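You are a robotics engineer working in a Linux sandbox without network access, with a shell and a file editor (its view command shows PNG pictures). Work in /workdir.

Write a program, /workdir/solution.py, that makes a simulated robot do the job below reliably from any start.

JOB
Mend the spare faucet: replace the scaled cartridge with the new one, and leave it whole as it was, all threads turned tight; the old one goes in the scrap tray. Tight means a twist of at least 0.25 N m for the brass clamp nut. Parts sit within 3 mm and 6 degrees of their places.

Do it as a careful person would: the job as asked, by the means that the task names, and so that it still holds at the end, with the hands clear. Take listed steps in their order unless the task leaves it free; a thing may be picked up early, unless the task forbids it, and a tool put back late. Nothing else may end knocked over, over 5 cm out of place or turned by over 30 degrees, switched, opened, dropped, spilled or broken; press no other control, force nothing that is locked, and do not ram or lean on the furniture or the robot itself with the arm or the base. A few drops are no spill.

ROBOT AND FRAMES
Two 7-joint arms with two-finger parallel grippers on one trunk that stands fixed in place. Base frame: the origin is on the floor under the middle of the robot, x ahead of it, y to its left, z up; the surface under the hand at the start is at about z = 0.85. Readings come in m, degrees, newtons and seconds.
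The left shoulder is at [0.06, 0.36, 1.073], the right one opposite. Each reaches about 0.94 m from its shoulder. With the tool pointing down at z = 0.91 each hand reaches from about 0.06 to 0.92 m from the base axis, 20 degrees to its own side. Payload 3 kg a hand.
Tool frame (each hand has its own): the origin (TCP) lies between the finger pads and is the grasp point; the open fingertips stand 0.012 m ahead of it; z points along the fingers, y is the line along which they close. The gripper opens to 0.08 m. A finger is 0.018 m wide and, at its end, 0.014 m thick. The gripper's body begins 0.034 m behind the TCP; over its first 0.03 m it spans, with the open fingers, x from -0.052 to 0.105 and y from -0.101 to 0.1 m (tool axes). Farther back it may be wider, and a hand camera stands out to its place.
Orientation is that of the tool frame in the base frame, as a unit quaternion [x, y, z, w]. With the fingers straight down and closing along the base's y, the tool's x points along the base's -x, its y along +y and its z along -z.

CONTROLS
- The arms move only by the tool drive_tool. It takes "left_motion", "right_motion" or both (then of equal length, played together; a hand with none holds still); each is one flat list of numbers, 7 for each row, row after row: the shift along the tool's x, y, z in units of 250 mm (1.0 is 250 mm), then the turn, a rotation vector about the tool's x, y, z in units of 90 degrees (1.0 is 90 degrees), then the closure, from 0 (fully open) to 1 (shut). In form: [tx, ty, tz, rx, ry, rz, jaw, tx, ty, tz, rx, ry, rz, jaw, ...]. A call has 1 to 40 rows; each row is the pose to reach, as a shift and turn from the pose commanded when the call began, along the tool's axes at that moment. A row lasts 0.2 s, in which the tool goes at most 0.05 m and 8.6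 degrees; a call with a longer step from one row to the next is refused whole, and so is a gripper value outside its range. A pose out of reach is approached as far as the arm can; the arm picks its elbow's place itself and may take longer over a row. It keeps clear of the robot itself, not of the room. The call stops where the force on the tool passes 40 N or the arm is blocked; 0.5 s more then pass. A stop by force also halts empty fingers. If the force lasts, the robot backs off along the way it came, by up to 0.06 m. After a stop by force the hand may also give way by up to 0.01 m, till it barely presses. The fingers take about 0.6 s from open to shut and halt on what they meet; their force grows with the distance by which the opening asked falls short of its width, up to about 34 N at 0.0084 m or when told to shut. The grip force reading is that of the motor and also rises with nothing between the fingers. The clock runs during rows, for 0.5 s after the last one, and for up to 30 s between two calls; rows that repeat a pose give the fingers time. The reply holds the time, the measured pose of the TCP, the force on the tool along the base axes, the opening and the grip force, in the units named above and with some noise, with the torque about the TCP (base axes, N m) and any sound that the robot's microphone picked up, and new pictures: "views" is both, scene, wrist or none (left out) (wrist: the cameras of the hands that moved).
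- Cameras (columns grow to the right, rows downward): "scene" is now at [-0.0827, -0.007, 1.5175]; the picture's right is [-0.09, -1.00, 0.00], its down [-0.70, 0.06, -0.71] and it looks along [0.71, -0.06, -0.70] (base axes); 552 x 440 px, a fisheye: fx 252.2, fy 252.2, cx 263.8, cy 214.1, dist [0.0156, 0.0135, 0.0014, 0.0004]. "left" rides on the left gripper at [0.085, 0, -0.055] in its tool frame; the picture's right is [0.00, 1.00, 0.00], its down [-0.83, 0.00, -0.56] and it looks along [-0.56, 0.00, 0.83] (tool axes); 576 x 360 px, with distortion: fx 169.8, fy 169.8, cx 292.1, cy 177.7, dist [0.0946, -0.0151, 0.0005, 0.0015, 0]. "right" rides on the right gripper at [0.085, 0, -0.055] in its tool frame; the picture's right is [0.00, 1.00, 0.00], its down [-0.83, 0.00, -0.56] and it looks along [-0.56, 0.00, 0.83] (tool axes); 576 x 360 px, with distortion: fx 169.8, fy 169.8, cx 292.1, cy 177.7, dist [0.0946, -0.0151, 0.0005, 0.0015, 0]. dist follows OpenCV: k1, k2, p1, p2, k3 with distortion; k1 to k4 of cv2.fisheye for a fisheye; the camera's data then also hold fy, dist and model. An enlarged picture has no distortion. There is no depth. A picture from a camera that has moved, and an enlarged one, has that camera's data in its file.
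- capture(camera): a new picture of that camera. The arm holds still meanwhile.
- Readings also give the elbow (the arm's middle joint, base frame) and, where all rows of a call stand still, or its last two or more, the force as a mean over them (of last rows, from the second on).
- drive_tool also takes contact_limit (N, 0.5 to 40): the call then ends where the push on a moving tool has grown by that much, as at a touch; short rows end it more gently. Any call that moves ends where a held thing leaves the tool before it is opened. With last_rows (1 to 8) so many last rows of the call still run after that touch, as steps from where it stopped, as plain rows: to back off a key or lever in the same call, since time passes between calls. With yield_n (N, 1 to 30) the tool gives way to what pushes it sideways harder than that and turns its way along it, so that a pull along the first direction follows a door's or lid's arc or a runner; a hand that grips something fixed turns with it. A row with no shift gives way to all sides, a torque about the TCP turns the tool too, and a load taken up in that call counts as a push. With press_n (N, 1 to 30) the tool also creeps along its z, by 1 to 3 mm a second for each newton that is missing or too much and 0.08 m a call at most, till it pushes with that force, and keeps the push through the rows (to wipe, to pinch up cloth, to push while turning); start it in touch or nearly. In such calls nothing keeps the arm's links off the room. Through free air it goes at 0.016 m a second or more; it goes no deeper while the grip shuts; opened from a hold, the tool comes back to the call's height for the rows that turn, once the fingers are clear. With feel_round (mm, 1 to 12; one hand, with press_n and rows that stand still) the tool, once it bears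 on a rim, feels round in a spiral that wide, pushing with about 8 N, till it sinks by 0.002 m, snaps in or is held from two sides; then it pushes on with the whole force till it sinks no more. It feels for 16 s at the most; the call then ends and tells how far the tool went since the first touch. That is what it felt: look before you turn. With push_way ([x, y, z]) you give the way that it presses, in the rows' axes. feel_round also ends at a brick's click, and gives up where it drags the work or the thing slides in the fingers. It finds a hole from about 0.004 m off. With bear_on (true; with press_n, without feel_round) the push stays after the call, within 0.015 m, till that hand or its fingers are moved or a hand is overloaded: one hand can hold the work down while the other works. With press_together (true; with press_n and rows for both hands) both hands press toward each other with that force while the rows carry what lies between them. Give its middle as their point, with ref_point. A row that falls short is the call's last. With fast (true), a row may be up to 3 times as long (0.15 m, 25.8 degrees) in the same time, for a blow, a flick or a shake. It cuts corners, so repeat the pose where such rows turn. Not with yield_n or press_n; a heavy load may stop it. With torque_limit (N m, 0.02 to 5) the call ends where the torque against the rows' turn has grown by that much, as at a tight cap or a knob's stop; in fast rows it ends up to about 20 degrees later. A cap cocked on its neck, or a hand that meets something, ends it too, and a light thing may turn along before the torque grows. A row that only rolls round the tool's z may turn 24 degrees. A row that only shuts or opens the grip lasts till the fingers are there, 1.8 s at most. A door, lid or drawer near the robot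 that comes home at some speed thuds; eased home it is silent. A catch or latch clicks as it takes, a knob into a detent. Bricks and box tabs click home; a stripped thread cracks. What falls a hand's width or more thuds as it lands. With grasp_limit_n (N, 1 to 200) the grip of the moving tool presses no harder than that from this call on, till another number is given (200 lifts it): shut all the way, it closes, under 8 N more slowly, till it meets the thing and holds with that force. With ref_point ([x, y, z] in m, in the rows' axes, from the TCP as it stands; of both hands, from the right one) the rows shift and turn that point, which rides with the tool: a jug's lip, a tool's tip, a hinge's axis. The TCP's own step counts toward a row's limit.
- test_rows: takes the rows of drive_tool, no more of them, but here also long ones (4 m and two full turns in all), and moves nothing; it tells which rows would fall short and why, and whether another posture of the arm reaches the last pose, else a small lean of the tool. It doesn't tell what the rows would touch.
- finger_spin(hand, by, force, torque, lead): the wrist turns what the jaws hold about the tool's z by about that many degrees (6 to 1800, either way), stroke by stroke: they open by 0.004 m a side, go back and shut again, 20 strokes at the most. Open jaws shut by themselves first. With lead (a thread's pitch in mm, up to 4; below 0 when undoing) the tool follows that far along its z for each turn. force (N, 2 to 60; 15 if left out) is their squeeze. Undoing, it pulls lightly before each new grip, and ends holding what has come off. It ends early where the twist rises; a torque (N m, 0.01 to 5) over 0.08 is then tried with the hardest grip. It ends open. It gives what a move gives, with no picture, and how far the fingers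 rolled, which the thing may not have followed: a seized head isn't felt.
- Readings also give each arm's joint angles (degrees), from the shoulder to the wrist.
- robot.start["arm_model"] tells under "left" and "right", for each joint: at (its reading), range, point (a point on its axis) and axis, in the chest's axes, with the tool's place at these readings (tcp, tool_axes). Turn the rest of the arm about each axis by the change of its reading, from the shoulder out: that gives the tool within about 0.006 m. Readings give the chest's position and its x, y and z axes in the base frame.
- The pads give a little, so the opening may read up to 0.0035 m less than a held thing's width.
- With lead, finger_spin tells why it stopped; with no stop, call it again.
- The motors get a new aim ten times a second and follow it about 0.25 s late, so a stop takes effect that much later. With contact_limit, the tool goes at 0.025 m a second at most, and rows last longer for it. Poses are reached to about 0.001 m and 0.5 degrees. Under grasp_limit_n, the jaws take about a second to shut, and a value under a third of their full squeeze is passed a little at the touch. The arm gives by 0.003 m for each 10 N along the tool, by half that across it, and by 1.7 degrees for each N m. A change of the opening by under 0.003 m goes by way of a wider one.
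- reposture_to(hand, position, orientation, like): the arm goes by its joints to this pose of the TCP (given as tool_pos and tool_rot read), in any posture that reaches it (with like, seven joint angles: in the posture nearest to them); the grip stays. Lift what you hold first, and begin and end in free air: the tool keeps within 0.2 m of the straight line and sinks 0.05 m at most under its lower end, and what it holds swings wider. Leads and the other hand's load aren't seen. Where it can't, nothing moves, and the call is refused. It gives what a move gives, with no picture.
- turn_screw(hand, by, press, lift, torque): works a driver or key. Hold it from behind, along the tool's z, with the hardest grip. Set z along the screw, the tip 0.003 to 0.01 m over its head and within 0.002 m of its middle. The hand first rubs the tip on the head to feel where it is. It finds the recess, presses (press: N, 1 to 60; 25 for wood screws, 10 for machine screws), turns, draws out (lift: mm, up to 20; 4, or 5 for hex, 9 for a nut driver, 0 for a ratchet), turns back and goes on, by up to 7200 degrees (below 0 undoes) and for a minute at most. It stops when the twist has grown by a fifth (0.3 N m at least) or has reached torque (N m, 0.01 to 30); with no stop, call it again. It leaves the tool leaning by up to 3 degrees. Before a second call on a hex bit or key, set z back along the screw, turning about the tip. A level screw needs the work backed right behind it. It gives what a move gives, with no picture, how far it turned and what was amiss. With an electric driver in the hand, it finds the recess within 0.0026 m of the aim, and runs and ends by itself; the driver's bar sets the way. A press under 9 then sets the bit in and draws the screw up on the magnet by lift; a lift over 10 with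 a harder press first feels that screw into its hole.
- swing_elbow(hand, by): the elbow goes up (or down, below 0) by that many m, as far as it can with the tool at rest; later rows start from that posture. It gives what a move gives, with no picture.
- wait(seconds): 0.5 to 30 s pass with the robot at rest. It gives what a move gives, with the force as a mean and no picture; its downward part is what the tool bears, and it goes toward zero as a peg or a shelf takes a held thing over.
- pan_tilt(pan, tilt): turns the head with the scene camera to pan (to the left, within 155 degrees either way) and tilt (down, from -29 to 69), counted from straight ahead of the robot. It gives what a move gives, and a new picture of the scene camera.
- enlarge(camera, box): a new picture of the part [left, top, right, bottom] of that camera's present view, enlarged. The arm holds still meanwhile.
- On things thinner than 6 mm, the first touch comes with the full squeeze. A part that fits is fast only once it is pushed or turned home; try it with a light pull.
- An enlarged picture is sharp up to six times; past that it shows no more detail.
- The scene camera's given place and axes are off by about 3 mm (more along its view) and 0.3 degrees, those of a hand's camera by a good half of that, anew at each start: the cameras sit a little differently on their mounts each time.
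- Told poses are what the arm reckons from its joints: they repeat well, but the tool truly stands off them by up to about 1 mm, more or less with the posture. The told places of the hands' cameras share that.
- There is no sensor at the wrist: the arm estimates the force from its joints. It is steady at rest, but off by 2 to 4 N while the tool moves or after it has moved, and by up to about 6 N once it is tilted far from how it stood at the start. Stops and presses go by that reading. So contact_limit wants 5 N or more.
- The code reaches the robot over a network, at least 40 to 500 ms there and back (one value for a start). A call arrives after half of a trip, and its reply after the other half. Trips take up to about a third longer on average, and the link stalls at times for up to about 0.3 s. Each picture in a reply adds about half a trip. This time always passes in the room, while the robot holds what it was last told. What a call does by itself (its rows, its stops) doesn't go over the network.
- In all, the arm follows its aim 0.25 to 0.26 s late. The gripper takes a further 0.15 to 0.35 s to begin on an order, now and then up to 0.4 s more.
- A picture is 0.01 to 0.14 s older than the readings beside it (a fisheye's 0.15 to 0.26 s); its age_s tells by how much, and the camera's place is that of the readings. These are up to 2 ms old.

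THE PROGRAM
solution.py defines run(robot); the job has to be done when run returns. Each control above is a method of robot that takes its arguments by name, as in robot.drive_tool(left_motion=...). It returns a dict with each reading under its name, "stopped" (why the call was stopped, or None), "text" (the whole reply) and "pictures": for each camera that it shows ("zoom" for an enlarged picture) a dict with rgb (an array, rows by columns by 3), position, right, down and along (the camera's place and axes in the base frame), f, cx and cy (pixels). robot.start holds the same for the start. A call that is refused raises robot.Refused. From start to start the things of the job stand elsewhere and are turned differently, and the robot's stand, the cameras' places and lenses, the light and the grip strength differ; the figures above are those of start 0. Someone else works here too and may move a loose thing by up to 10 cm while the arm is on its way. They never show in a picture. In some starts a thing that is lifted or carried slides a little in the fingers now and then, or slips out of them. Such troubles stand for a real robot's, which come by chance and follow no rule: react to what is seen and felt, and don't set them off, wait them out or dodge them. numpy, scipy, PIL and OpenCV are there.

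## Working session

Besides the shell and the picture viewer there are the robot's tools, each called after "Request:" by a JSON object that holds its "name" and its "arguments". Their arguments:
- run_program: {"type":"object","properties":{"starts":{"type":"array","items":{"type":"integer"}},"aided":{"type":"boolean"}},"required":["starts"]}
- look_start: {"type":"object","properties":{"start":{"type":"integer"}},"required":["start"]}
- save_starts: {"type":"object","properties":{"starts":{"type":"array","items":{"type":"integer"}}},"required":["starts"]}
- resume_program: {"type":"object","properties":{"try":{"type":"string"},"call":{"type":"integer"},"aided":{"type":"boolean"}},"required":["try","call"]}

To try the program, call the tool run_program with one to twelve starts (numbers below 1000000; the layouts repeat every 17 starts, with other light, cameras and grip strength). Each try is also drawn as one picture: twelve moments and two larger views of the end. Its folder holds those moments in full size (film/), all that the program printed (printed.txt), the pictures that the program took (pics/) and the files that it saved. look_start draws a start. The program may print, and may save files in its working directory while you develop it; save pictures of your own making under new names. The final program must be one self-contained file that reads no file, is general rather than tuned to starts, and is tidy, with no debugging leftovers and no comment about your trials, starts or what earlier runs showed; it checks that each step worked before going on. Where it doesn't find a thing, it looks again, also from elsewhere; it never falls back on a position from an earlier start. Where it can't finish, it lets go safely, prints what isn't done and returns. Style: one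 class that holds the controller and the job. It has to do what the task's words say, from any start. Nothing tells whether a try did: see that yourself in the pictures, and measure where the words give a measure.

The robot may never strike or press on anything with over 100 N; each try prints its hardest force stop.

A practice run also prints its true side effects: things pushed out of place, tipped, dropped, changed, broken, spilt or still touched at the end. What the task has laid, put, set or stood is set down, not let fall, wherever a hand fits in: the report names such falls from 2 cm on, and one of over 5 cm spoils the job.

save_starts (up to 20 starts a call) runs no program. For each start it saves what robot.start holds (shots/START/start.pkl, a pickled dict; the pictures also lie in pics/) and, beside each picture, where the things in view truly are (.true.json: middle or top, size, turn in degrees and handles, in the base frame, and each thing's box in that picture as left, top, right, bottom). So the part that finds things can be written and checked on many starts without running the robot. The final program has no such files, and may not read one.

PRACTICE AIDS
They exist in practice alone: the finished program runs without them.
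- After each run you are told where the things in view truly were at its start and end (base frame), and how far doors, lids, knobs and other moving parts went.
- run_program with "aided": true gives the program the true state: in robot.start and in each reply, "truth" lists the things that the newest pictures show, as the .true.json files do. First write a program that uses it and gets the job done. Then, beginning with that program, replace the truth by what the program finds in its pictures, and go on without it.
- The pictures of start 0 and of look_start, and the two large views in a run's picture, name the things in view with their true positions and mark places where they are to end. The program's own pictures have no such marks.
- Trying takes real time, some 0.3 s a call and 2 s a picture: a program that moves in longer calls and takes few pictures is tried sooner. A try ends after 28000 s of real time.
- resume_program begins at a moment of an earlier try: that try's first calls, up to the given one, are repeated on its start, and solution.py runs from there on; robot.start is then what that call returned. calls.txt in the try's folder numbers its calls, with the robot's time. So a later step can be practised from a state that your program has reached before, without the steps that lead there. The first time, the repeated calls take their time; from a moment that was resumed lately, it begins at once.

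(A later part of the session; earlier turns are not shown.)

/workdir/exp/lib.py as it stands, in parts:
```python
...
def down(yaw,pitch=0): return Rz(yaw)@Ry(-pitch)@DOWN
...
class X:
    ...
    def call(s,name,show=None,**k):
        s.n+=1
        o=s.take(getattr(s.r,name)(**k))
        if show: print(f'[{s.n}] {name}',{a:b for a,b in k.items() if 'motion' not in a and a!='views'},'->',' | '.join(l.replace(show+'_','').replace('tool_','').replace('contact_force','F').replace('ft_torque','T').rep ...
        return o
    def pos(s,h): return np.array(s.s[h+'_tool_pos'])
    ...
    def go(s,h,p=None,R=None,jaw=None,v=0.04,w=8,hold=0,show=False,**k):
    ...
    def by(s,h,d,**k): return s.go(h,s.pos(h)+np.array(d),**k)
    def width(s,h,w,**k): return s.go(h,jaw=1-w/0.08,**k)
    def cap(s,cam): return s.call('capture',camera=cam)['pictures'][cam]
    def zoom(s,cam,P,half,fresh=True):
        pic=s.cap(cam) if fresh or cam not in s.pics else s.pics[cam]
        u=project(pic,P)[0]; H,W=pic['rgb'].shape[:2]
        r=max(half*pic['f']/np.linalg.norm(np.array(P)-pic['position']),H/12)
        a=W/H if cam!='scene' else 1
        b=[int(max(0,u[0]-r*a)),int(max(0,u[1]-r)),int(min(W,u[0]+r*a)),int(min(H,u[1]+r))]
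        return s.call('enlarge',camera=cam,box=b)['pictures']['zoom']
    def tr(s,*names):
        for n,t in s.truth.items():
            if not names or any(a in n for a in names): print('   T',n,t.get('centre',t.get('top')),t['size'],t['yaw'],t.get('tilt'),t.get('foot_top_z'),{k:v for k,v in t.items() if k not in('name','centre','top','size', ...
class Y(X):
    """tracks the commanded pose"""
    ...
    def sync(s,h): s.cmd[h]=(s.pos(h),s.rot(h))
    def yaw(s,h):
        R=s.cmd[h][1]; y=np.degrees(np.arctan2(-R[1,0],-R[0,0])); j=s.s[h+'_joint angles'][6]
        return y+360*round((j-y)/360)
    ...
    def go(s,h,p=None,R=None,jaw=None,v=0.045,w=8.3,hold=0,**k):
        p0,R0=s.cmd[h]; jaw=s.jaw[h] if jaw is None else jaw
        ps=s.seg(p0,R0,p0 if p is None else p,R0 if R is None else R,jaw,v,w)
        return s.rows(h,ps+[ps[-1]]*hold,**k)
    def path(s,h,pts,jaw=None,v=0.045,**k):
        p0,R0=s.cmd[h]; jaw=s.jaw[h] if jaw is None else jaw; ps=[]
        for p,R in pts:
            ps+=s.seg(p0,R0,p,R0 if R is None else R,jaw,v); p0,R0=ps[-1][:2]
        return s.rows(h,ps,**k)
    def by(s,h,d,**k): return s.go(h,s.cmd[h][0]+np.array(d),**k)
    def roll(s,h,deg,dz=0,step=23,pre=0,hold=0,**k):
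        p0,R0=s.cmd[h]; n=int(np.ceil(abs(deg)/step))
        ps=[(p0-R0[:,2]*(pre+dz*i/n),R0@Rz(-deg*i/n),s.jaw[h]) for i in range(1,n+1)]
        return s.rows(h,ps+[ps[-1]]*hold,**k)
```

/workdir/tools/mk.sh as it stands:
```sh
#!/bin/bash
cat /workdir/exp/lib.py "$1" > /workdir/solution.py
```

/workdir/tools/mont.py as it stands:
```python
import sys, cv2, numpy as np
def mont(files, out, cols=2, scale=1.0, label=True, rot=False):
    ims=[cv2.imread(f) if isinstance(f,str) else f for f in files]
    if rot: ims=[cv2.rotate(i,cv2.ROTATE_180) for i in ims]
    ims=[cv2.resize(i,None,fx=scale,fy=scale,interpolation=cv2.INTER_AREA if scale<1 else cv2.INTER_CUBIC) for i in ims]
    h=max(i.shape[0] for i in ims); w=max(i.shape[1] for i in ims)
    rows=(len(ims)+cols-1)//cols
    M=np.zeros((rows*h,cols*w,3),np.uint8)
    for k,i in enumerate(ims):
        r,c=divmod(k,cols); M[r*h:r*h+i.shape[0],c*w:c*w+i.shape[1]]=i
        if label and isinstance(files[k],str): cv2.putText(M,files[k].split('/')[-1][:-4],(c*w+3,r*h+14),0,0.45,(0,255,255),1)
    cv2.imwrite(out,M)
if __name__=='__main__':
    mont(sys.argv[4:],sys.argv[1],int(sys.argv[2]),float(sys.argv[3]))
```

View /workdir/runs/010_start6/film.png

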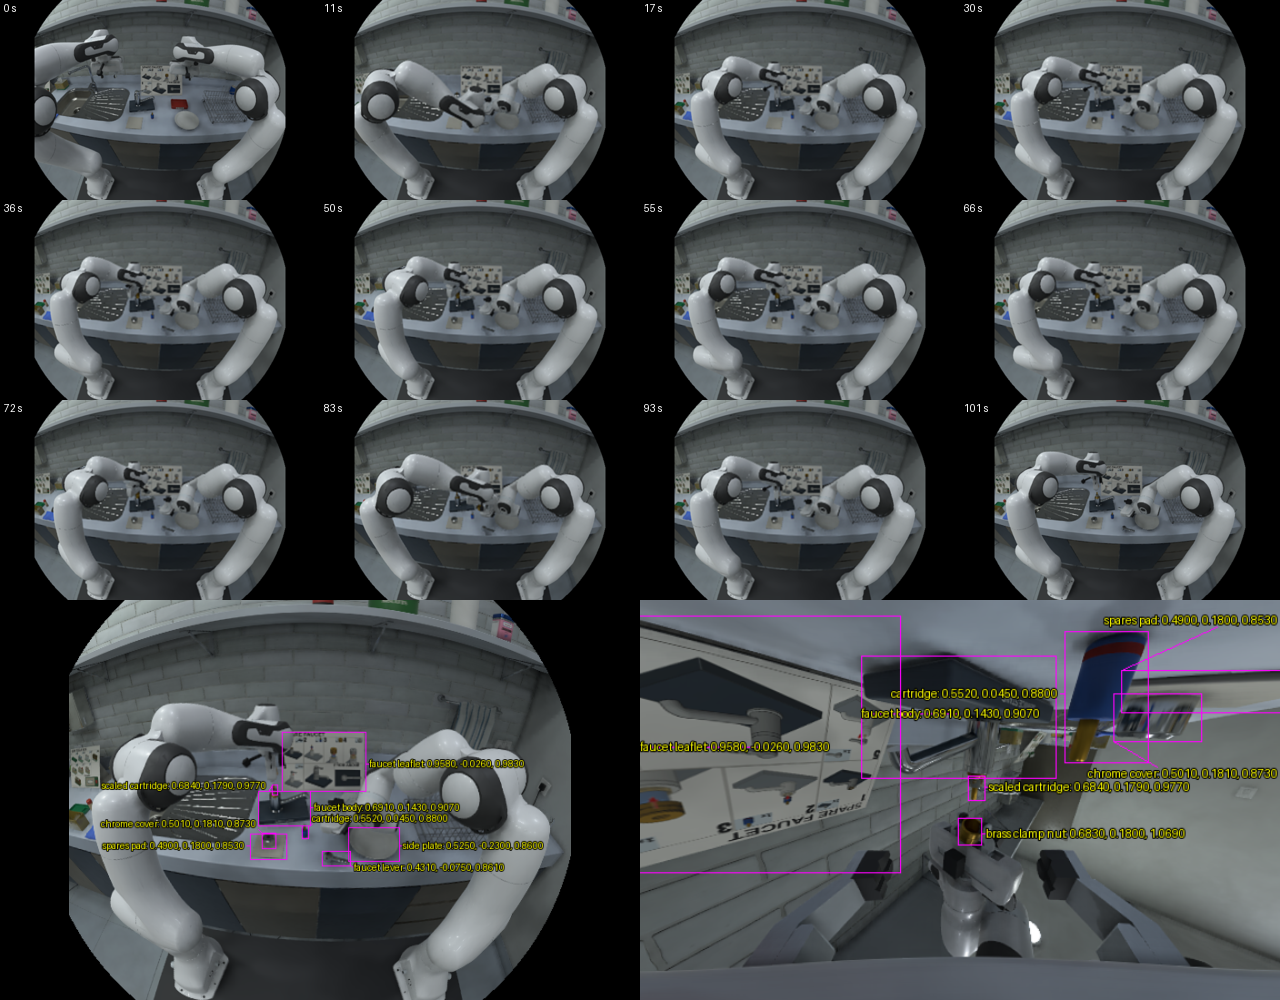

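```bash
cd /workdir; python3 tools/mont.py v/a.png 2 1 runs/010_start14/pics/*zoom.png runs/010_start3/pics/*zoom.png; python3 -c "
import cv2; a=cv2.imread('v/a.png'); h=a.shape[0]//6; import numpy as np; cv2.imwrite('v/a.png',np.vstack([a[:3*h],a[5*h:]]))"
```

```text
(no output)
```

View /workdir/v/a.png

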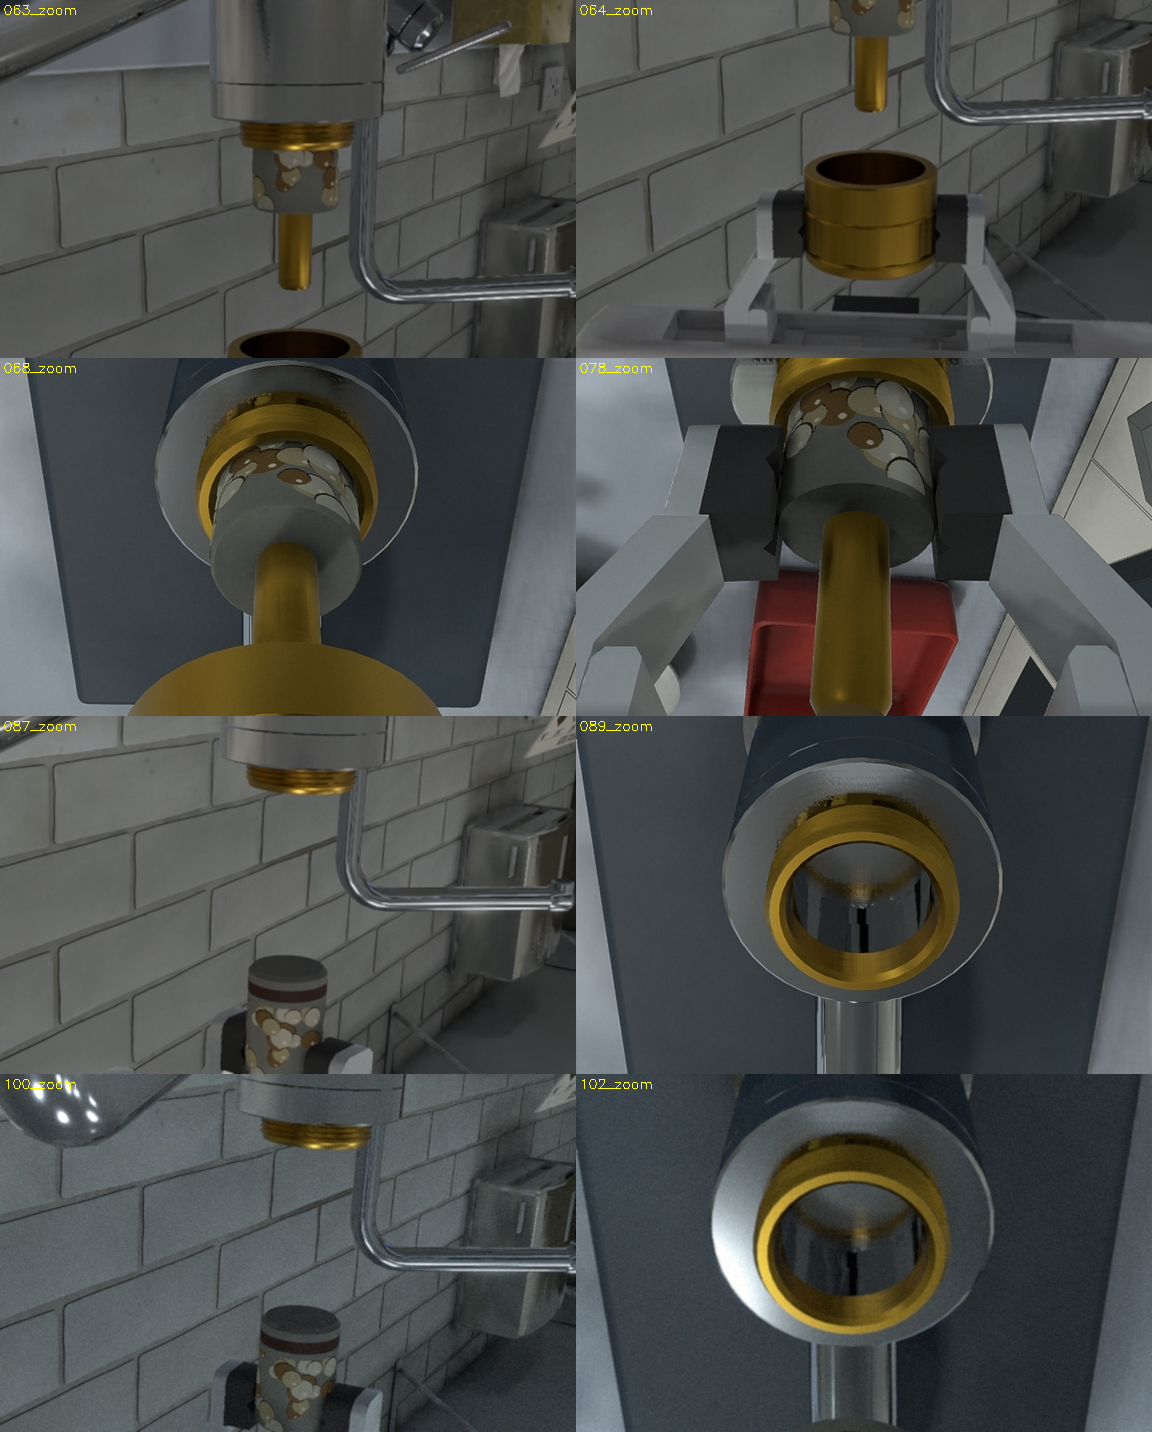

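```bash
cd /workdir; cat > exp/e7.py <<'E'
def run(robot):
    x=Y(robot); L='left'; Rr='right'
    c=np.array(x.truth['chrome cover']['centre']); yaw=x.truth['faucet lever']['yaw']
    A=lambda z:np.array([c[0],c[1],z])
    t=np.array(x.truth['spare scrap']['top']); new=np.array(x.truth['cartridge']['centre'])
    variant={-82:0,-78:1,-96:2}[int(yaw)]
    x.go(Rr,[0.45,-0.5,1.25])
    def off(z,w,spot,zl,yw=yaw):
        x.path(L,[(A(1.07),down(yaw)),(A(z),None)],jaw=1-w/.08)
        x.go(L,jaw=1)
        x.by(L,[0,0,0.015],v=0.005)
        return put(spot,zl,w,yw)
    def put(spot,zl,w,yw):
        x.path(L,[(A(1.05),None),([*spot,1.05],down(yw)),([*spot,zl+0.008],None)])
        x.by(L,[0,0,-0.014],contact_limit=5,v=0.003)
        p=x.pos(L); x.width(L,w)
        x.go(L,[*spot,1.07]); return p
    def get(p,yw,w):
        x.path(L,[([p[0],p[1],1.07],down(yw)),(p,None)],jaw=1-w/.08)
        x.go(L,jaw=1,show=True)
        x.path(L,[([p[0],p[1],1.05],None),(A(1.05),down(yaw))])
    pl=off(1.012,0.06,t[:2]+[-0.30,0.2],0.87,-90)
    pc=off(0.98,0.075,t[:2]+[-0.23,0.39],0.879)
    x.path(L,[(A(1.07),down(yaw)),(A(0.976),None)],jaw=0.3)
    z=0.976
    for k in range(7):
        x.roll(L,-205-x.yaw(L),dz=z-x.cmd[L][0][2])
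        x.go(L,jaw=1)
        o=x.roll(L,290,dz=0.0012,pre=0.0012,show=True)
        z+=0.0012
        if k>=3:
            o=x.by(L,[0,0,0.012],contact_limit=8,v=0.002,show=True)
            if not o['stopped']: break
        x.width(L,0.056)
    else: return
    x.by(L,[0,0,0.05])
    x.roll(L,yaw-x.yaw(L))
    pn=put(t[:2]+[-0.21,0.17],0.868,0.06,0)
    off(0.981,0.048,t[:2]+[-0.02,0.03],0.888,0)
    x.go(L,new+[0,0,0.1],down(0)); x.zoom(L,new,0.03)
    get(new+[0,0,0.004],0,0.05)
    x.go(L,A(1.005)); x.cap(L)
    x.go(L,A(0.975),contact_limit=6,v=0.002,show=True); x.tr('cartridge')
    x.go(L,press_n=12,feel_round=3,hold=3,show=True); x.cap(L); x.tr('cartridge')
    x.width(L,0.05); x.go(L,A(1.07),down(yaw)); x.cap(L); x.tr('cartridge')
    get(pn,0,0.06)
    x.roll(L,80-x.yaw(L))
    x.go(L,A(1.015)); x.go(L,A(0.975),contact_limit=6,v=0.002,show=True); x.cap(L); x.tr('nut')
    z=x.pos(L)[2]; x.go(L,A(z),down(80))
    for k in range(8):
        if variant==1 and k==3:
            x.call('finger_spin',show=L,hand=L,by=720,force=30,lead=1.5,torque=0.45); x.cap(L); x.tr('nut','body'); x.sync(L); x.jaw[L]=0.3
            break
        o=x.roll(L,-285,dz=-0.0012,pre=-0.001,show=True,torque_limit=0.3,step=12); x.cap(L); x.tr('nut','body')
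        if o['stopped'] and k>=2:
            for q in range(14 if variant==0 else 4):
                x.roll(L,-1.5,show=True,hold=2); x.tr('nut','body')
            x.cap(L); x.tr('nut','body')
            break
        z-=0.0012
        x.width(L,0.056); x.roll(L,80-x.yaw(L),dz=z-x.cmd[L][0][2]); x.go(L,jaw=1)
    x.width(L,0.056); x.by(L,[0,0,0.09]); x.roll(L,yaw-x.yaw(L))
    get(pc,yaw,0.075)
    x.go(L,A(1.02)); x.go(L,A(0.975),contact_limit=6,v=0.002,show=True); x.cap(L); x.tr('cover')
    for q in range(6): x.by(L,[0,0,-0.001],show=True,hold=2)
    x.width(L,0.075); x.go(L,A(1.07),down(yaw)); x.cap(L); x.tr('cover')
    get(pl,-90,0.06)
    x.go(L,A(1.035)); x.go(L,A(1.0),contact_limit=6,v=0.002,show=True); x.cap(L); x.tr('lever')
    for q in range(6): x.by(L,[0,0,-0.001],show=True,hold=2)
    x.width(L,0.06); x.go(L,A(1.1),down(yaw)); x.cap(L); x.tr('lever')
    print(' '*2000)
E
tools/mk.sh exp/e7.py; cat > tools/f.sh <<'E'
#!/bin/bash
sed -E 's/ \| stops so far: [^|]*//; s/drive_tool //; s/time_s/t/; s/\| STOP: None//; s/\| stopped in row[^|]*\|/|/; s/\| allow: [^|]*//; s/; the commanded pose now lies.*//; s/\] \[[0-9., ]*\] (-?[0-9.]+ [0-9]+ \[)/] \1/' $1 | cut -c1-${2:-300}
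E
chmod +x tools/f.sh
```

```text
(no output)
```

Request:
{"name": "run_program", "arguments": {"starts": [14,6,3], "aided": true}}

```text
start 14: the program ran to its end; ended at 246 s after 132 calls; force stops 1, the hardest at 40 N; side effects: none; picture: runs/011_start14/film.png
truly, at the start (base frame, m): faucet body middle [0.638, 0.103, 0.907], turned -82.0 degrees; cartridge middle [0.465, 0.066, 0.88], turned 143.0 degrees; chrome cover middle [0.633, 0.139, 0.975], turned -82.0 degrees; faucet lever middle [0.637, 0.108, 1.009], turned -82.0 degrees; spare scrap top [0.67, -0.19, 0.854], turned -90.0 degrees; scrap tray middle [0.67, -0.19, 0.865], turned -90.0 degrees; side plate middle [0.475, -0.23, 0.86], turned -90.0 degrees; faucet leaflet middle [0.854, -0.083, 0.983], turned -87.0 degrees
truly, at the end (base frame, m): faucet body middle [0.638, 0.103, 0.907], turned -82.0 degrees; cartridge middle [0.633, 0.139, 0.977], turned 60.0 degrees; chrome cover middle [0.633, 0.14, 0.975], turned -78.0 degrees; faucet lever middle [0.635, 0.108, 1.009], turned -86.0 degrees; scaled cartridge middle [0.651, -0.16, 0.884], turned -12.0 degrees; spare scrap top [0.67, -0.19, 0.854], turned -90.0 degrees; spares pad middle [0.44, 0.18, 0.853], turned -90.0 degrees; faucet leaflet middle [0.854, -0.083, 0.983], turned -87.0 degrees; dish rack middle [0.59, -0.63, 0.913], turned -90.0 degrees; scrap tray middle [0.67, -0.19, 0.865], turned -90.0 degrees
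[0.16, -0.04, 0.17] | width: 0.0355 | g: 35.4 | allow: [180.0, -180.0] | stops so far: 1, the hardest at 40 N | STOP: None
[129] drive_tool {} -> time_s: 243.1 | pos: [0.6328, 0.138, 1.0136] | rot: [0.656, 0.755, 0.0, -0.002] | F: [-2.5, -2.3, 9.0] | mean force: [-2.86, -2.26, 9.02] | T: [0.13, 0.02, 0.17] | width: 0.0355 | g: 34.7 | allow: [180.0, -180.0] | stops so far: 1, the hardest at 40 N | STOP: None
   T faucet lever [0.635, 0.108, 1.009] [0.098, 0.036, 0.033] -86.0 0 [0.992, 1.025] {}

start 6: the program ran to its end; ended at 206 s after 117 calls; force stops 2, the hardest at 40 N; side effects: spare worn was dropped, not set down; picture: runs/011_start6/film.png
truly, at the start (base frame, m): faucet body middle [0.691, 0.143, 0.907], turned -78.0 degrees; cartridge middle [0.552, 0.045, 0.88], turned -61.0 degrees; chrome cover middle [0.684, 0.179, 0.975], turned -78.0 degrees; faucet lever middle [0.69, 0.149, 1.009], turned -78.0 degrees; spare scrap top [0.72, -0.19, 0.854], turned -90.0 degrees; scrap tray middle [0.72, -0.19, 0.865], turned -90.0 degrees; side plate middle [0.525, -0.23, 0.86], turned -90.0 degrees; spares pad middle [0.49, 0.18, 0.853], turned -90.0 degrees; faucet leaflet middle [0.958, -0.026, 0.983], turned -86.0 degrees
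truly, at the end (base frame, m): faucet body middle [0.691, 0.145, 0.907], turned -79.0 degrees; cartridge middle [0.552, 0.045, 0.88], turned -61.0 degrees; brass clamp nut middle [0.638, 0.148, 0.891], turned 48.0 degrees; chrome cover middle [0.684, 0.181, 0.975], turned -78.0 degrees; faucet lever middle [0.688, 0.15, 1.009], turned -81.0 degrees; scaled cartridge middle [0.692, -0.01, 0.863], turned -44.0 degrees; spare scrap top [0.72, -0.191, 0.854], turned -90.0 degrees; spares pad middle [0.49, 0.18, 0.853], turned -90.0 degrees; faucet leaflet middle [0.958, -0.026, 0.983], turned -86.0 degrees; dish rack middle [0.64, -0.63, 0.913], turned -90.0 degrees; scrap tray middle [0.72, -0.191, 0.865], turned -90.0 degrees
 -0.15, -0.01] | width: 0.0355 | g: 28.3 | allow: [180.0, -190.0] | stops so far: 2, the hardest at 40 N | STOP: None
[114] drive_tool {} -> time_s: 203.6 | pos: [0.684, 0.1786, 1.0129] | rot: [0.627, 0.779, 0.002, 0.004] | F: [-3.0, -0.3, 10.5] | mean force: [-2.94, -0.25, 10.58] | T: [-0.08, -0.16, -0.02] | width: 0.0355 | g: 28.2 | allow: [180.0, -190.0] | stops so far: 2, the hardest at 40 N | STOP: None
   T faucet lever [0.688, 0.15, 1.009] [0.098, 0.036, 0.033] -81.0 0 [0.992, 1.025] {}

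start 3: the program ran to its end; ended at 266 s after 127 calls; force stops 0; side effects: none; picture: runs/011_start3/film.png
truly, at the start (base frame, m): faucet body middle [0.654, 0.175, 0.907], turned -96.0 degrees; cartridge middle [0.524, 0.14, 0.88], turned -133.0 degrees; chrome cover middle [0.658, 0.211, 0.975], turned -96.0 degrees; faucet lever middle [0.655, 0.18, 1.009], turned -96.0 degrees; spare scrap top [0.67, -0.14, 0.854], turned -90.0 degrees; side plate middle [0.475, -0.18, 0.86], turned -90.0 degrees; scrap tray middle [0.67, -0.14, 0.865], turned -90.0 degrees; spares pad middle [0.44, 0.23, 0.853], turned -90.0 degrees
truly, at the end (base frame, m): faucet body middle [0.654, 0.176, 0.907], turned -96.0 degrees; cartridge middle [0.658, 0.212, 0.977], turned 128.0 degrees; brass clamp nut middle [0.657, 0.212, 0.972], turned 43.0 degrees; chrome cover middle [0.658, 0.209, 0.992], turned -108.0 degrees; faucet lever middle [0.731, 0.094, 0.863], turned -104.0 degrees; scaled cartridge middle [0.649, -0.112, 0.884], turned 1.0 degrees; spare scrap top [0.67, -0.14, 0.854], turned -90.0 degrees; faucet leaflet middle [0.857, 0.044, 0.983], turned -88.0 degrees; spares pad middle [0.44, 0.23, 0.853], turned -90.0 degrees; dish rack middle [0.59, -0.58, 0.913], turned -90.0 degrees; scrap tray middle [0.67, -0.14, 0.865], turned -90.0 degrees
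 0.67, -0.001, 0.002] | F: [1.8, 2.1, 6.9] | mean force: [1.75, 2.11, 7.18] | T: [-0.04, 0.33, 0.1] | width: 0.0356 | g: 28.4 | allow: [130.0, -200.0] | STOP: None
[124] drive_tool {} -> time_s: 262.1 | pos: [0.657, 0.2113, 1.0368] | rot: [0.742, 0.67, 0.001, 0.002] | F: [1.9, 2.2, 6.6] | mean force: [1.69, 2.32, 6.43] | T: [0.0, 0.34, 0.08] | width: 0.0356 | g: 28.3 | allow: [130.0, -200.0] | STOP: None
   T faucet lever [0.731, 0.094, 0.863] [0.098, 0.036, 0.033] -104.0 176 [0.843, 0.883] {}
```

```bash
cd /workdir; tools/f.sh runs/011_start14/printed.txt 330 | grep -v scaled
```

```text
[6] stopped: stopped in row 4 (left hand): the force on the tool changed by as much as was asked; the c
[13] stopped: stopped in row 5 (left hand): the force on the tool changed by as much as was asked; the c
[19] {} -> t: 38.2 | pos: [0.6328, 0.1384, 0.9773] | rot: [-0.677, 0.736, 0.001, 0.0] | F: [-3.5, -0.4, 0.0] | T: [0.05, -0.4, -0.04] | width: 0.0412 | g: 35.0 
[23] {} -> t: 49.0 | pos: [0.6328, 0.1389, 0.9789] | rot: [-0.676, 0.737, 0.001, 0.0] | F: [1.1, 1.4, -0.9] | T: [-0.17, 0.13, 0.05] | width: 0.0407 | g: 34.4 
[27] {} -> t: 58.4 | pos: [0.6328, 0.1394, 0.9795] | rot: [-0.676, 0.737, 0.002, -0.001] | F: [-0.8, 0.5, -3.3] | T: [-0.1, -0.29, 0.21] | width: 0.0399 | g: 34.9 
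[31] {} -> t: 68.3 | pos: [0.6329, 0.1387, 0.982] | rot: [-0.676, 0.737, 0.002, 0.002] | F: [1.8, -0.4, 0.1] | T: [-0.07, 0.06, 0.1] | width: 0.0409 | g: 35.1 
[32] {'contact_limit': 8} -> t: 70.3 | pos: [0.6327, 0.1391, 0.9942] | rot: [-0.674, 0.739, 0.002, 0.002] | F: [1.6, 0.9, 0.4] | T: [-0.15, 0.03, 0.12] | width: 0.0409 | g: 35.0 
[36] stopped: stopped in row 3 (left hand): the force on the tool changed by as much as was asked; the c
[43] stopped: stopped in row 4 (left hand): the force on the tool changed by as much as was asked; the c
[49] stopped: stopped in row 8 (left hand): the force on the tool passed its limit at 40 N (the readings
[50] {} -> t: 102.5 | pos: [0.463, 0.0661, 0.8755] | rot: [-0.001, 1.0, 0.001, 0.0] | F: [1.2, 0.2, 5.0] | mean force: [0.78, 0.61, 4.63] | T: [-0.06, -0.18, 0.09] | width: 0.0241 | g: 35.1 
[54] {'contact_limit': 6} -> t: 109.5 | pos: [0.6334, 0.1386, 0.9904] | rot: [0.655, 0.755, 0.001, -0.002] | F: [2.0, -0.3, 1.8] | T: [0.14, 0.03, 0.13] | width: 0.0241 | g: 34.6 | STOP: stopped in row 10 (left hand): the force on the tool changed by as much as was asked
   T cartridge [0.634, 0.137, 0.995] 61.0 1 [0.965, 1.026] {}
[55] {'press_n': 12, 'feel_round': 3} -> t: 116.9 | pos: [0.6322, 0.1404, 0.9769] | rot: [0.658, 0.753, 0.0, -0.001] | F: [-0.3, -0.9, 0.5] | mean force: [-0.11, 0.09, 7.85] | T: [0.04, -0.08, 0.11] | width: 0.0241 | g: 34.5 | the left tool went since the first touch: [-0.0012, 0.0021, -0.0135]| STOP: stopped in row 4 (left hand
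   T cartridge [0.633, 0.139, 0.982] 61.0 1 [0.951, 1.012] {}
   T cartridge [0.633, 0.139, 0.977] 60.0 0 [0.947, 1.007] {}
[61] {} -> t: 125.0 | pos: [0.4604, -0.02, 0.8752] | rot: [-0.001, 1.0, -0.002, 0.0] | F: [0.5, -0.2, 2.5] | mean force: [0.46, -0.23, 2.47] | T: [-0.1, -0.16, 0.16] | width: 0.0407 | g: 35.0 
[65] {'contact_limit': 6} -> t: 135.4 | pos: [0.6334, 0.1392, 0.9899] | rot: [-0.644, 0.765, 0.0, 0.0] | F: [0.6, -1.1, -0.1] | T: [0.09, -0.01, 0.08] | width: 0.0407 | g: 34.4 | STOP: stopped in row 16 (left hand): the force on the tool changed by as much as was asked
   T brass clamp nut [0.634, 0.139, 0.979] -5.0 1 [0.964, 0.994] {}
[68] {'torque_limit': 0.3} -> t: 143.7 | pos: [0.6318, 0.1397, 0.9863] | rot: [0.976, -0.216, -0.002, -0.001] | F: [-3.3, 0.7, -4.6] | T: [0.16, 0.03, 0.04] | width: 0.0405 | g: 34.4 
   T faucet body [0.638, 0.103, 0.907] -82.0 0 [0.85, 0.965] {}
   T brass clamp nut [0.633, 0.14, 0.976] 71.0 0 [0.961, 0.99] {}
[73] {'torque_limit': 0.3} -> t: 156.4 | pos: [0.6326, 0.1391, 0.9871] | rot: [0.976, -0.219, -0.001, 0.0] | F: [-0.1, 1.2, 3.4] | T: [0.0, -0.31, 0.28] | width: 0.0403 | g: 34.8 
   T faucet body [0.638, 0.103, 0.907] -82.0 0 [0.85, 0.965] {}
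   T brass clamp nut [0.633, 0.14, 0.975] 146.0 0 [0.96, 0.989] {}
[78] {'torque_limit': 0.3} -> t: 169.2 | pos: [0.6328, 0.139, 0.9863] | rot: [0.976, -0.22, -0.001, 0.002] | F: [0.8, 1.6, 3.9] | T: [-0.04, 0.02, 0.01] | width: 0.0407 | g: 35.1 
   T faucet body [0.638, 0.103, 0.907] -82.0 0 [0.85, 0.965] {}
   T brass clamp nut [0.633, 0.14, 0.973] -139.0 0 [0.959, 0.988] {}
[83] {'torque_limit': 0.3} -> t: 182.7 | pos: [0.6324, 0.1393, 0.9854] | rot: [0.997, 0.074, -0.002, 0.0] | F: [0.6, -2.1, 2.3] | T: [-0.01, -0.23, 0.13] | width: 0.0397 | g: 33.0 | STOP: stopped in row 23 (left hand): the torque grew by the amount asked; the commanded pose is now the measured one
   T faucet body [0.638, 0.103, 0.907] -82.0 0 [0.85, 0.965] {}
   T brass clamp nut [0.633, 0.14, 0.972] -36.0 0 [0.958, 0.987] {}
[85] {} -> t: 184.1 | pos: [0.6324, 0.1392, 0.9854] | rot: [0.998, 0.065, -0.002, 0.0] | F: [1.2, -2.3, 1.2] | mean force: [1.08, -2.28, 1.36] | T: [0.56, -0.18, 0.41] | width: 0.0399 | g: 33.4 
   T faucet body [0.638, 0.103, 0.907] -82.0 0 [0.85, 0.965] {}
   T brass clamp nut [0.633, 0.14, 0.972] -37.0 0 [0.958, 0.987] {}
[86] {} -> t: 185.2 | pos: [0.6324, 0.1392, 0.9854] | rot: [0.999, 0.054, -0.002, 0.0] | F: [0.5, -1.5, 1.7] | mean force: [0.75, -2.05, 1.33] | T: [-0.21, -0.02, 0.13] | width: 0.0399 | g: 32.3 
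   T faucet body [0.638, 0.103, 0.907] -82.0 0 [0.85, 0.965] {}
   T brass clamp nut [0.633, 0.14, 0.972] -38.0 0 [0.958, 0.987] {}
[87] {} -> t: 186.4 | pos: [0.6324, 0.1392, 0.9854] | rot: [0.999, 0.039, -0.002, 0.0] | F: [-0.2, -1.6, 1.3] | mean force: [0.23, -2.09, 1.57] | T: [-0.26, -0.12, 0.2] | width: 0.0399 | g: 33.6 
   T faucet body [0.638, 0.103, 0.907] -82.0 0 [0.85, 0.965] {}
   T brass clamp nut [0.633, 0.14, 0.972] -40.0 0 [0.958, 0.987] {}
[88] {} -> t: 187.6 | pos: [0.6324, 0.1392, 0.9854] | rot: [1.0, 0.03, -0.002, 0.0] | F: [-0.3, -2.1, 1.5] | mean force: [-0.06, -1.94, 1.29] | T: [-0.09, -0.06, 0.24] | width: 0.0399 | g: 33.3 
   T faucet body [0.638, 0.103, 0.907] -82.0 0 [0.85, 0.965] {}
   T brass clamp nut [0.633, 0.14, 0.972] -41.0 0 [0.958, 0.987] {}
[89] {} -> t: 188.8 | pos: [0.6324, 0.1392, 0.9854] | rot: [1.0, 0.016, -0.002, 0.0] | F: [0.2, -0.4, 1.2] | mean force: [0.11, -1.37, 1.48] | T: [-0.54, -0.02, 0.39] | width: 0.0399 | g: 32.6 
   T faucet body [0.638, 0.103, 0.907] -82.0 0 [0.85, 0.965] {}
   T brass clamp nut [0.633, 0.14, 0.972] -42.0 0 [0.958, 0.987] {}
[90] {} -> t: 190.0 | pos: [0.6324, 0.1393, 0.9854] | rot: [1.0, 0.003, -0.002, 0.0] | F: [-0.5, -2.3, 1.0] | mean force: [-0.02, -1.34, 1.02] | T: [0.29, -0.35, 0.58] | width: 0.0399 | g: 33.7 
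   T faucet body [0.638, 0.103, 0.907] -82.0 0 [0.85, 0.965] {}
   T brass clamp nut [0.633, 0.14, 0.972] -44.0 0 [0.958, 0.987] {}
[91] {} -> t: 191.2 | pos: [0.6324, 0.1393, 0.9854] | rot: [1.0, -0.009, -0.002, 0.0] | F: [-1.0, -2.0, 1.3] | mean force: [-0.52, -1.04, 1.04] | T: [0.34, -0.28, 0.65] | width: 0.0399 | g: 32.8 
   T faucet body [0.638, 0.103, 0.907] -82.0 0 [0.85, 0.965] {}
   T brass clamp nut [0.633, 0.14, 0.972] -45.0 0 [0.958, 0.987] {}
[92] {} -> t: 192.4 | pos: [0.6324, 0.1393, 0.9853] | rot: [1.0, -0.019, -0.002, 0.0] | F: [-1.1, -1.4, 0.8] | mean force: [-0.59, -1.35, 0.93] | T: [0.19, -0.3, 0.78] | width: 0.0399 | g: 33.5 
   T faucet body [0.638, 0.103, 0.907] -82.0 0 [0.85, 0.965] {}
   T brass clamp nut [0.633, 0.14, 0.972] -46.0 0 [0.958, 0.987] {}
[93] {} -> t: 193.6 | pos: [0.6324, 0.1393, 0.9853] | rot: [1.0, -0.031, -0.003, 0.0] | F: [-0.5, -1.9, 2.0] | mean force: [-0.44, -1.56, 1.87] | T: [-0.26, -0.14, 0.51] | width: 0.0399 | g: 33.5 
   T faucet body [0.638, 0.103, 0.907] -82.0 0 [0.85, 0.965] {}
   T brass clamp nut [0.633, 0.14, 0.972] -46.0 0 [0.958, 0.987] {}
[94] {} -> t: 194.8 | pos: [0.6324, 0.1393, 0.9854] | rot: [0.999, -0.046, -0.003, 0.0] | F: [-0.7, -1.2, 2.0] | mean force: [-0.56, -0.89, 1.93] | T: [-0.16, -0.2, 0.6] | width: 0.0401 | g: 34.4 
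   T faucet body [0.638, 0.103, 0.907] -82.0 0 [0.85, 0.965] {}
   T brass clamp nut [0.633, 0.14, 0.972] -46.0 0 [0.958, 0.987] {}
[95] {} -> t: 196.0 | pos: [0.6324, 0.1393, 0.9854] | rot: [0.998, -0.063, -0.003, 0.0] | F: [-0.8, -0.2, 1.7] | mean force: [-0.6, -0.15, 1.79] | T: [0.22, -0.29, 0.59] | width: 0.0403 | g: 35.6 
   T faucet body [0.638, 0.103, 0.907] -82.0 0 [0.85, 0.965] {}
   T brass clamp nut [0.633, 0.14, 0.972] -47.0 0 [0.958, 0.987] {}
[96] {} -> t: 197.2 | pos: [0.6323, 0.1393, 0.9853] | rot: [0.997, -0.076, -0.004, 0.0] | F: [0.0, 0.4, 1.5] | mean force: [-0.54, -0.08, 1.45] | T: [0.01, -0.22, 0.69] | width: 0.0405 | g: 35.0 
   T faucet body [0.638, 0.103, 0.907] -82.0 0 [0.85, 0.965] {}
   T brass clamp nut [0.633, 0.14, 0.972] -47.0 0 [0.958, 0.987] {}
[97] {} -> t: 198.4 | pos: [0.6322, 0.1393, 0.9853] | rot: [0.996, -0.089, -0.004, 0.0] | F: [-0.2, 0.3, 0.8] | mean force: [-0.08, 0.02, 1.04] | T: [-0.25, 0.01, 0.36] | width: 0.0405 | g: 35.3 
   T faucet body [0.638, 0.103, 0.907] -82.0 0 [0.85, 0.965] {}
   T brass clamp nut [0.633, 0.14, 0.972] -47.0 0 [0.958, 0.987] {}
[98] {} -> t: 199.6 | pos: [0.6322, 0.1393, 0.9853] | rot: [0.995, -0.103, -0.004, 0.0] | F: [-0.3, -0.1, 1.5] | mean force: [0.25, -0.08, 1.35] | T: [0.19, -0.17, 0.59] | width: 0.0407 | g: 34.7 
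   T faucet body [0.638, 0.103, 0.907] -82.0 0 [0.85, 0.965] {}
   T brass clamp nut [0.633, 0.14, 0.972] -47.0 0 [0.958, 0.987] {}
   T faucet body [0.638, 0.103, 0.907] -82.0 0 [0.85, 0.965] {}
   T brass clamp nut [0.633, 0.14, 0.972] -47.0 0 [0.958, 0.987] {}
[104] {} -> t: 208.2 | pos: [0.44, 0.199, 0.8788] | rot: [0.655, 0.756, 0.001, 0.001] | F: [1.4, -0.1, 0.1] | mean force: [1.26, -0.2, 0.18] | T: [-0.16, 0.16, 0.13] | width: 0.0489 | g: 34.5 
[107] {'contact_limit': 6} -> t: 213.8 | pos: [0.6331, 0.139, 1.0095] | rot: [0.655, 0.756, 0.0, 0.001] | F: [0.2, 1.4, 0.1] | T: [-0.13, 0.02, 0.25] | width: 0.0489 | g: 35.6 | STOP: stopped in row 8 (left hand): the force on the tool changed by as much as was asked
   T chrome cover [0.633, 0.141, 1.004] -82.0 0 [0.987, 1.022] {}
[109] {} -> t: 215.1 | pos: [0.6331, 0.139, 1.0094] | rot: [0.655, 0.756, 0.0, 0.001] | F: [0.1, 1.1, 2.7] | mean force: [0.05, 1.14, 2.61] | T: [-0.18, 0.03, 0.23] | width: 0.0489 | g: 35.0 
[110] {} -> t: 216.3 | pos: [0.6332, 0.139, 1.0094] | rot: [0.655, 0.756, -0.001, 0.002] | F: [-0.2, 1.1, 4.5] | mean force: [-0.39, 1.27, 4.61] | T: [-0.18, 0.07, 0.25] | width: 0.0489 | g: 35.1 
[111] {} -> t: 217.5 | pos: [0.6332, 0.139, 1.0094] | rot: [0.655, 0.755, 0.0, 0.002] | F: [-0.7, 1.5, 6.1] | mean force: [-0.72, 1.35, 6.41] | T: [-0.22, 0.12, 0.2] | width: 0.0489 | g: 34.7 
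[112] {} -> t: 218.7 | pos: [0.6332, 0.139, 1.0094] | rot: [0.655, 0.755, -0.001, 0.003] | F: [-1.5, 1.8, 8.3] | mean force: [-1.41, 1.76, 8.21] | T: [-0.26, 0.12, 0.15] | width: 0.0489 | g: 34.8 
[113] {} -> t: 219.9 | pos: [0.6333, 0.1391, 1.0093] | rot: [0.655, 0.755, -0.002, 0.002] | F: [-1.9, 2.2, 9.7] | mean force: [-2.02, 2.14, 9.94] | T: [-0.28, 0.17, 0.14] | width: 0.0489 | g: 35.1 
[114] {} -> t: 221.1 | pos: [0.6333, 0.1391, 1.0092] | rot: [0.655, 0.755, -0.002, 0.002] | F: [-2.9, 2.3, 11.6] | mean force: [-2.63, 2.41, 11.65] | T: [-0.29, 0.13, 0.14] | width: 0.0489 | g: 34.6 
   T chrome cover [0.633, 0.142, 0.992] -77.0 12 [0.969, 1.015] {}
[119] {} -> t: 229.1 | pos: [0.3713, 0.0094, 0.8716] | rot: [0.707, 0.707, -0.002, -0.001] | F: [1.3, 1.0, 1.0] | mean force: [1.14, 0.92, 0.84] | T: [-0.05, -0.09, 0.37] | width: 0.0355 | g: 35.0 
[122] {'contact_limit': 6} -> t: 235.8 | pos: [0.6333, 0.1381, 1.0149] | rot: [0.656, 0.755, 0.002, -0.002] | F: [0.7, -2.1, 1.6] | T: [0.17, -0.14, 0.22] | width: 0.0355 | g: 34.7 | STOP: stopped in row 13 (left hand): the force on the tool changed by as much as was asked
   T faucet lever [0.636, 0.109, 1.01] -86.0 1 [0.993, 1.028] {}
[124] {} -> t: 237.1 | pos: [0.6332, 0.1381, 1.0148] | rot: [0.656, 0.755, 0.001, -0.001] | F: [1.6, -3.6, 2.9] | mean force: [1.57, -3.44, 2.88] | T: [0.17, -0.12, 0.18] | width: 0.0355 | g: 35.0 
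[125] {} -> t: 238.3 | pos: [0.6332, 0.1381, 1.0147] | rot: [0.656, 0.755, 0.001, -0.001] | F: [1.4, -3.5, 4.4] | mean force: [1.45, -3.52, 4.12] | T: [0.2, -0.09, 0.18] | width: 0.0355 | g: 35.3 
[126] {} -> t: 239.5 | pos: [0.6332, 0.1381, 1.0146] | rot: [0.656, 0.755, 0.001, -0.001] | F: [1.2, -3.2, 4.7] | mean force: [1.24, -3.33, 4.62] | T: [0.17, -0.12, 0.17] | width: 0.0355 | g: 35.1 
[127] {} -> t: 240.7 | pos: [0.6328, 0.1381, 1.0135] | rot: [0.656, 0.755, 0.0, -0.002] | F: [-2.7, -2.9, 6.5] | mean force: [-2.34, -2.92, 6.2] | T: [0.18, -0.07, 0.18] | width: 0.0355 | g: 35.6 | heard: snap, snap
[128] {} -> t: 241.9 | pos: [0.6328, 0.1381, 1.0136] | rot: [0.656, 0.755, 0.0, -0.002] | F: [-2.6, -2.5, 7.3] | mean force: [-2.44, -2.44, 7.2] | T: [0.16, -0.04, 0.17] | width: 0.0355 | g: 35.4 
[129] {} -> t: 243.1 | pos: [0.6328, 0.138, 1.0136] | rot: [0.656, 0.755, 0.0, -0.002] | F: [-2.5, -2.3, 9.0] | mean force: [-2.86, -2.26, 9.02] | T: [0.13, 0.02, 0.17] | width: 0.0355 | g: 34.7 
   T faucet lever [0.635, 0.108, 1.009] -86.0 0 [0.992, 1.025] {}
                                                                                                                                                                                                                                                                                                                                          
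```

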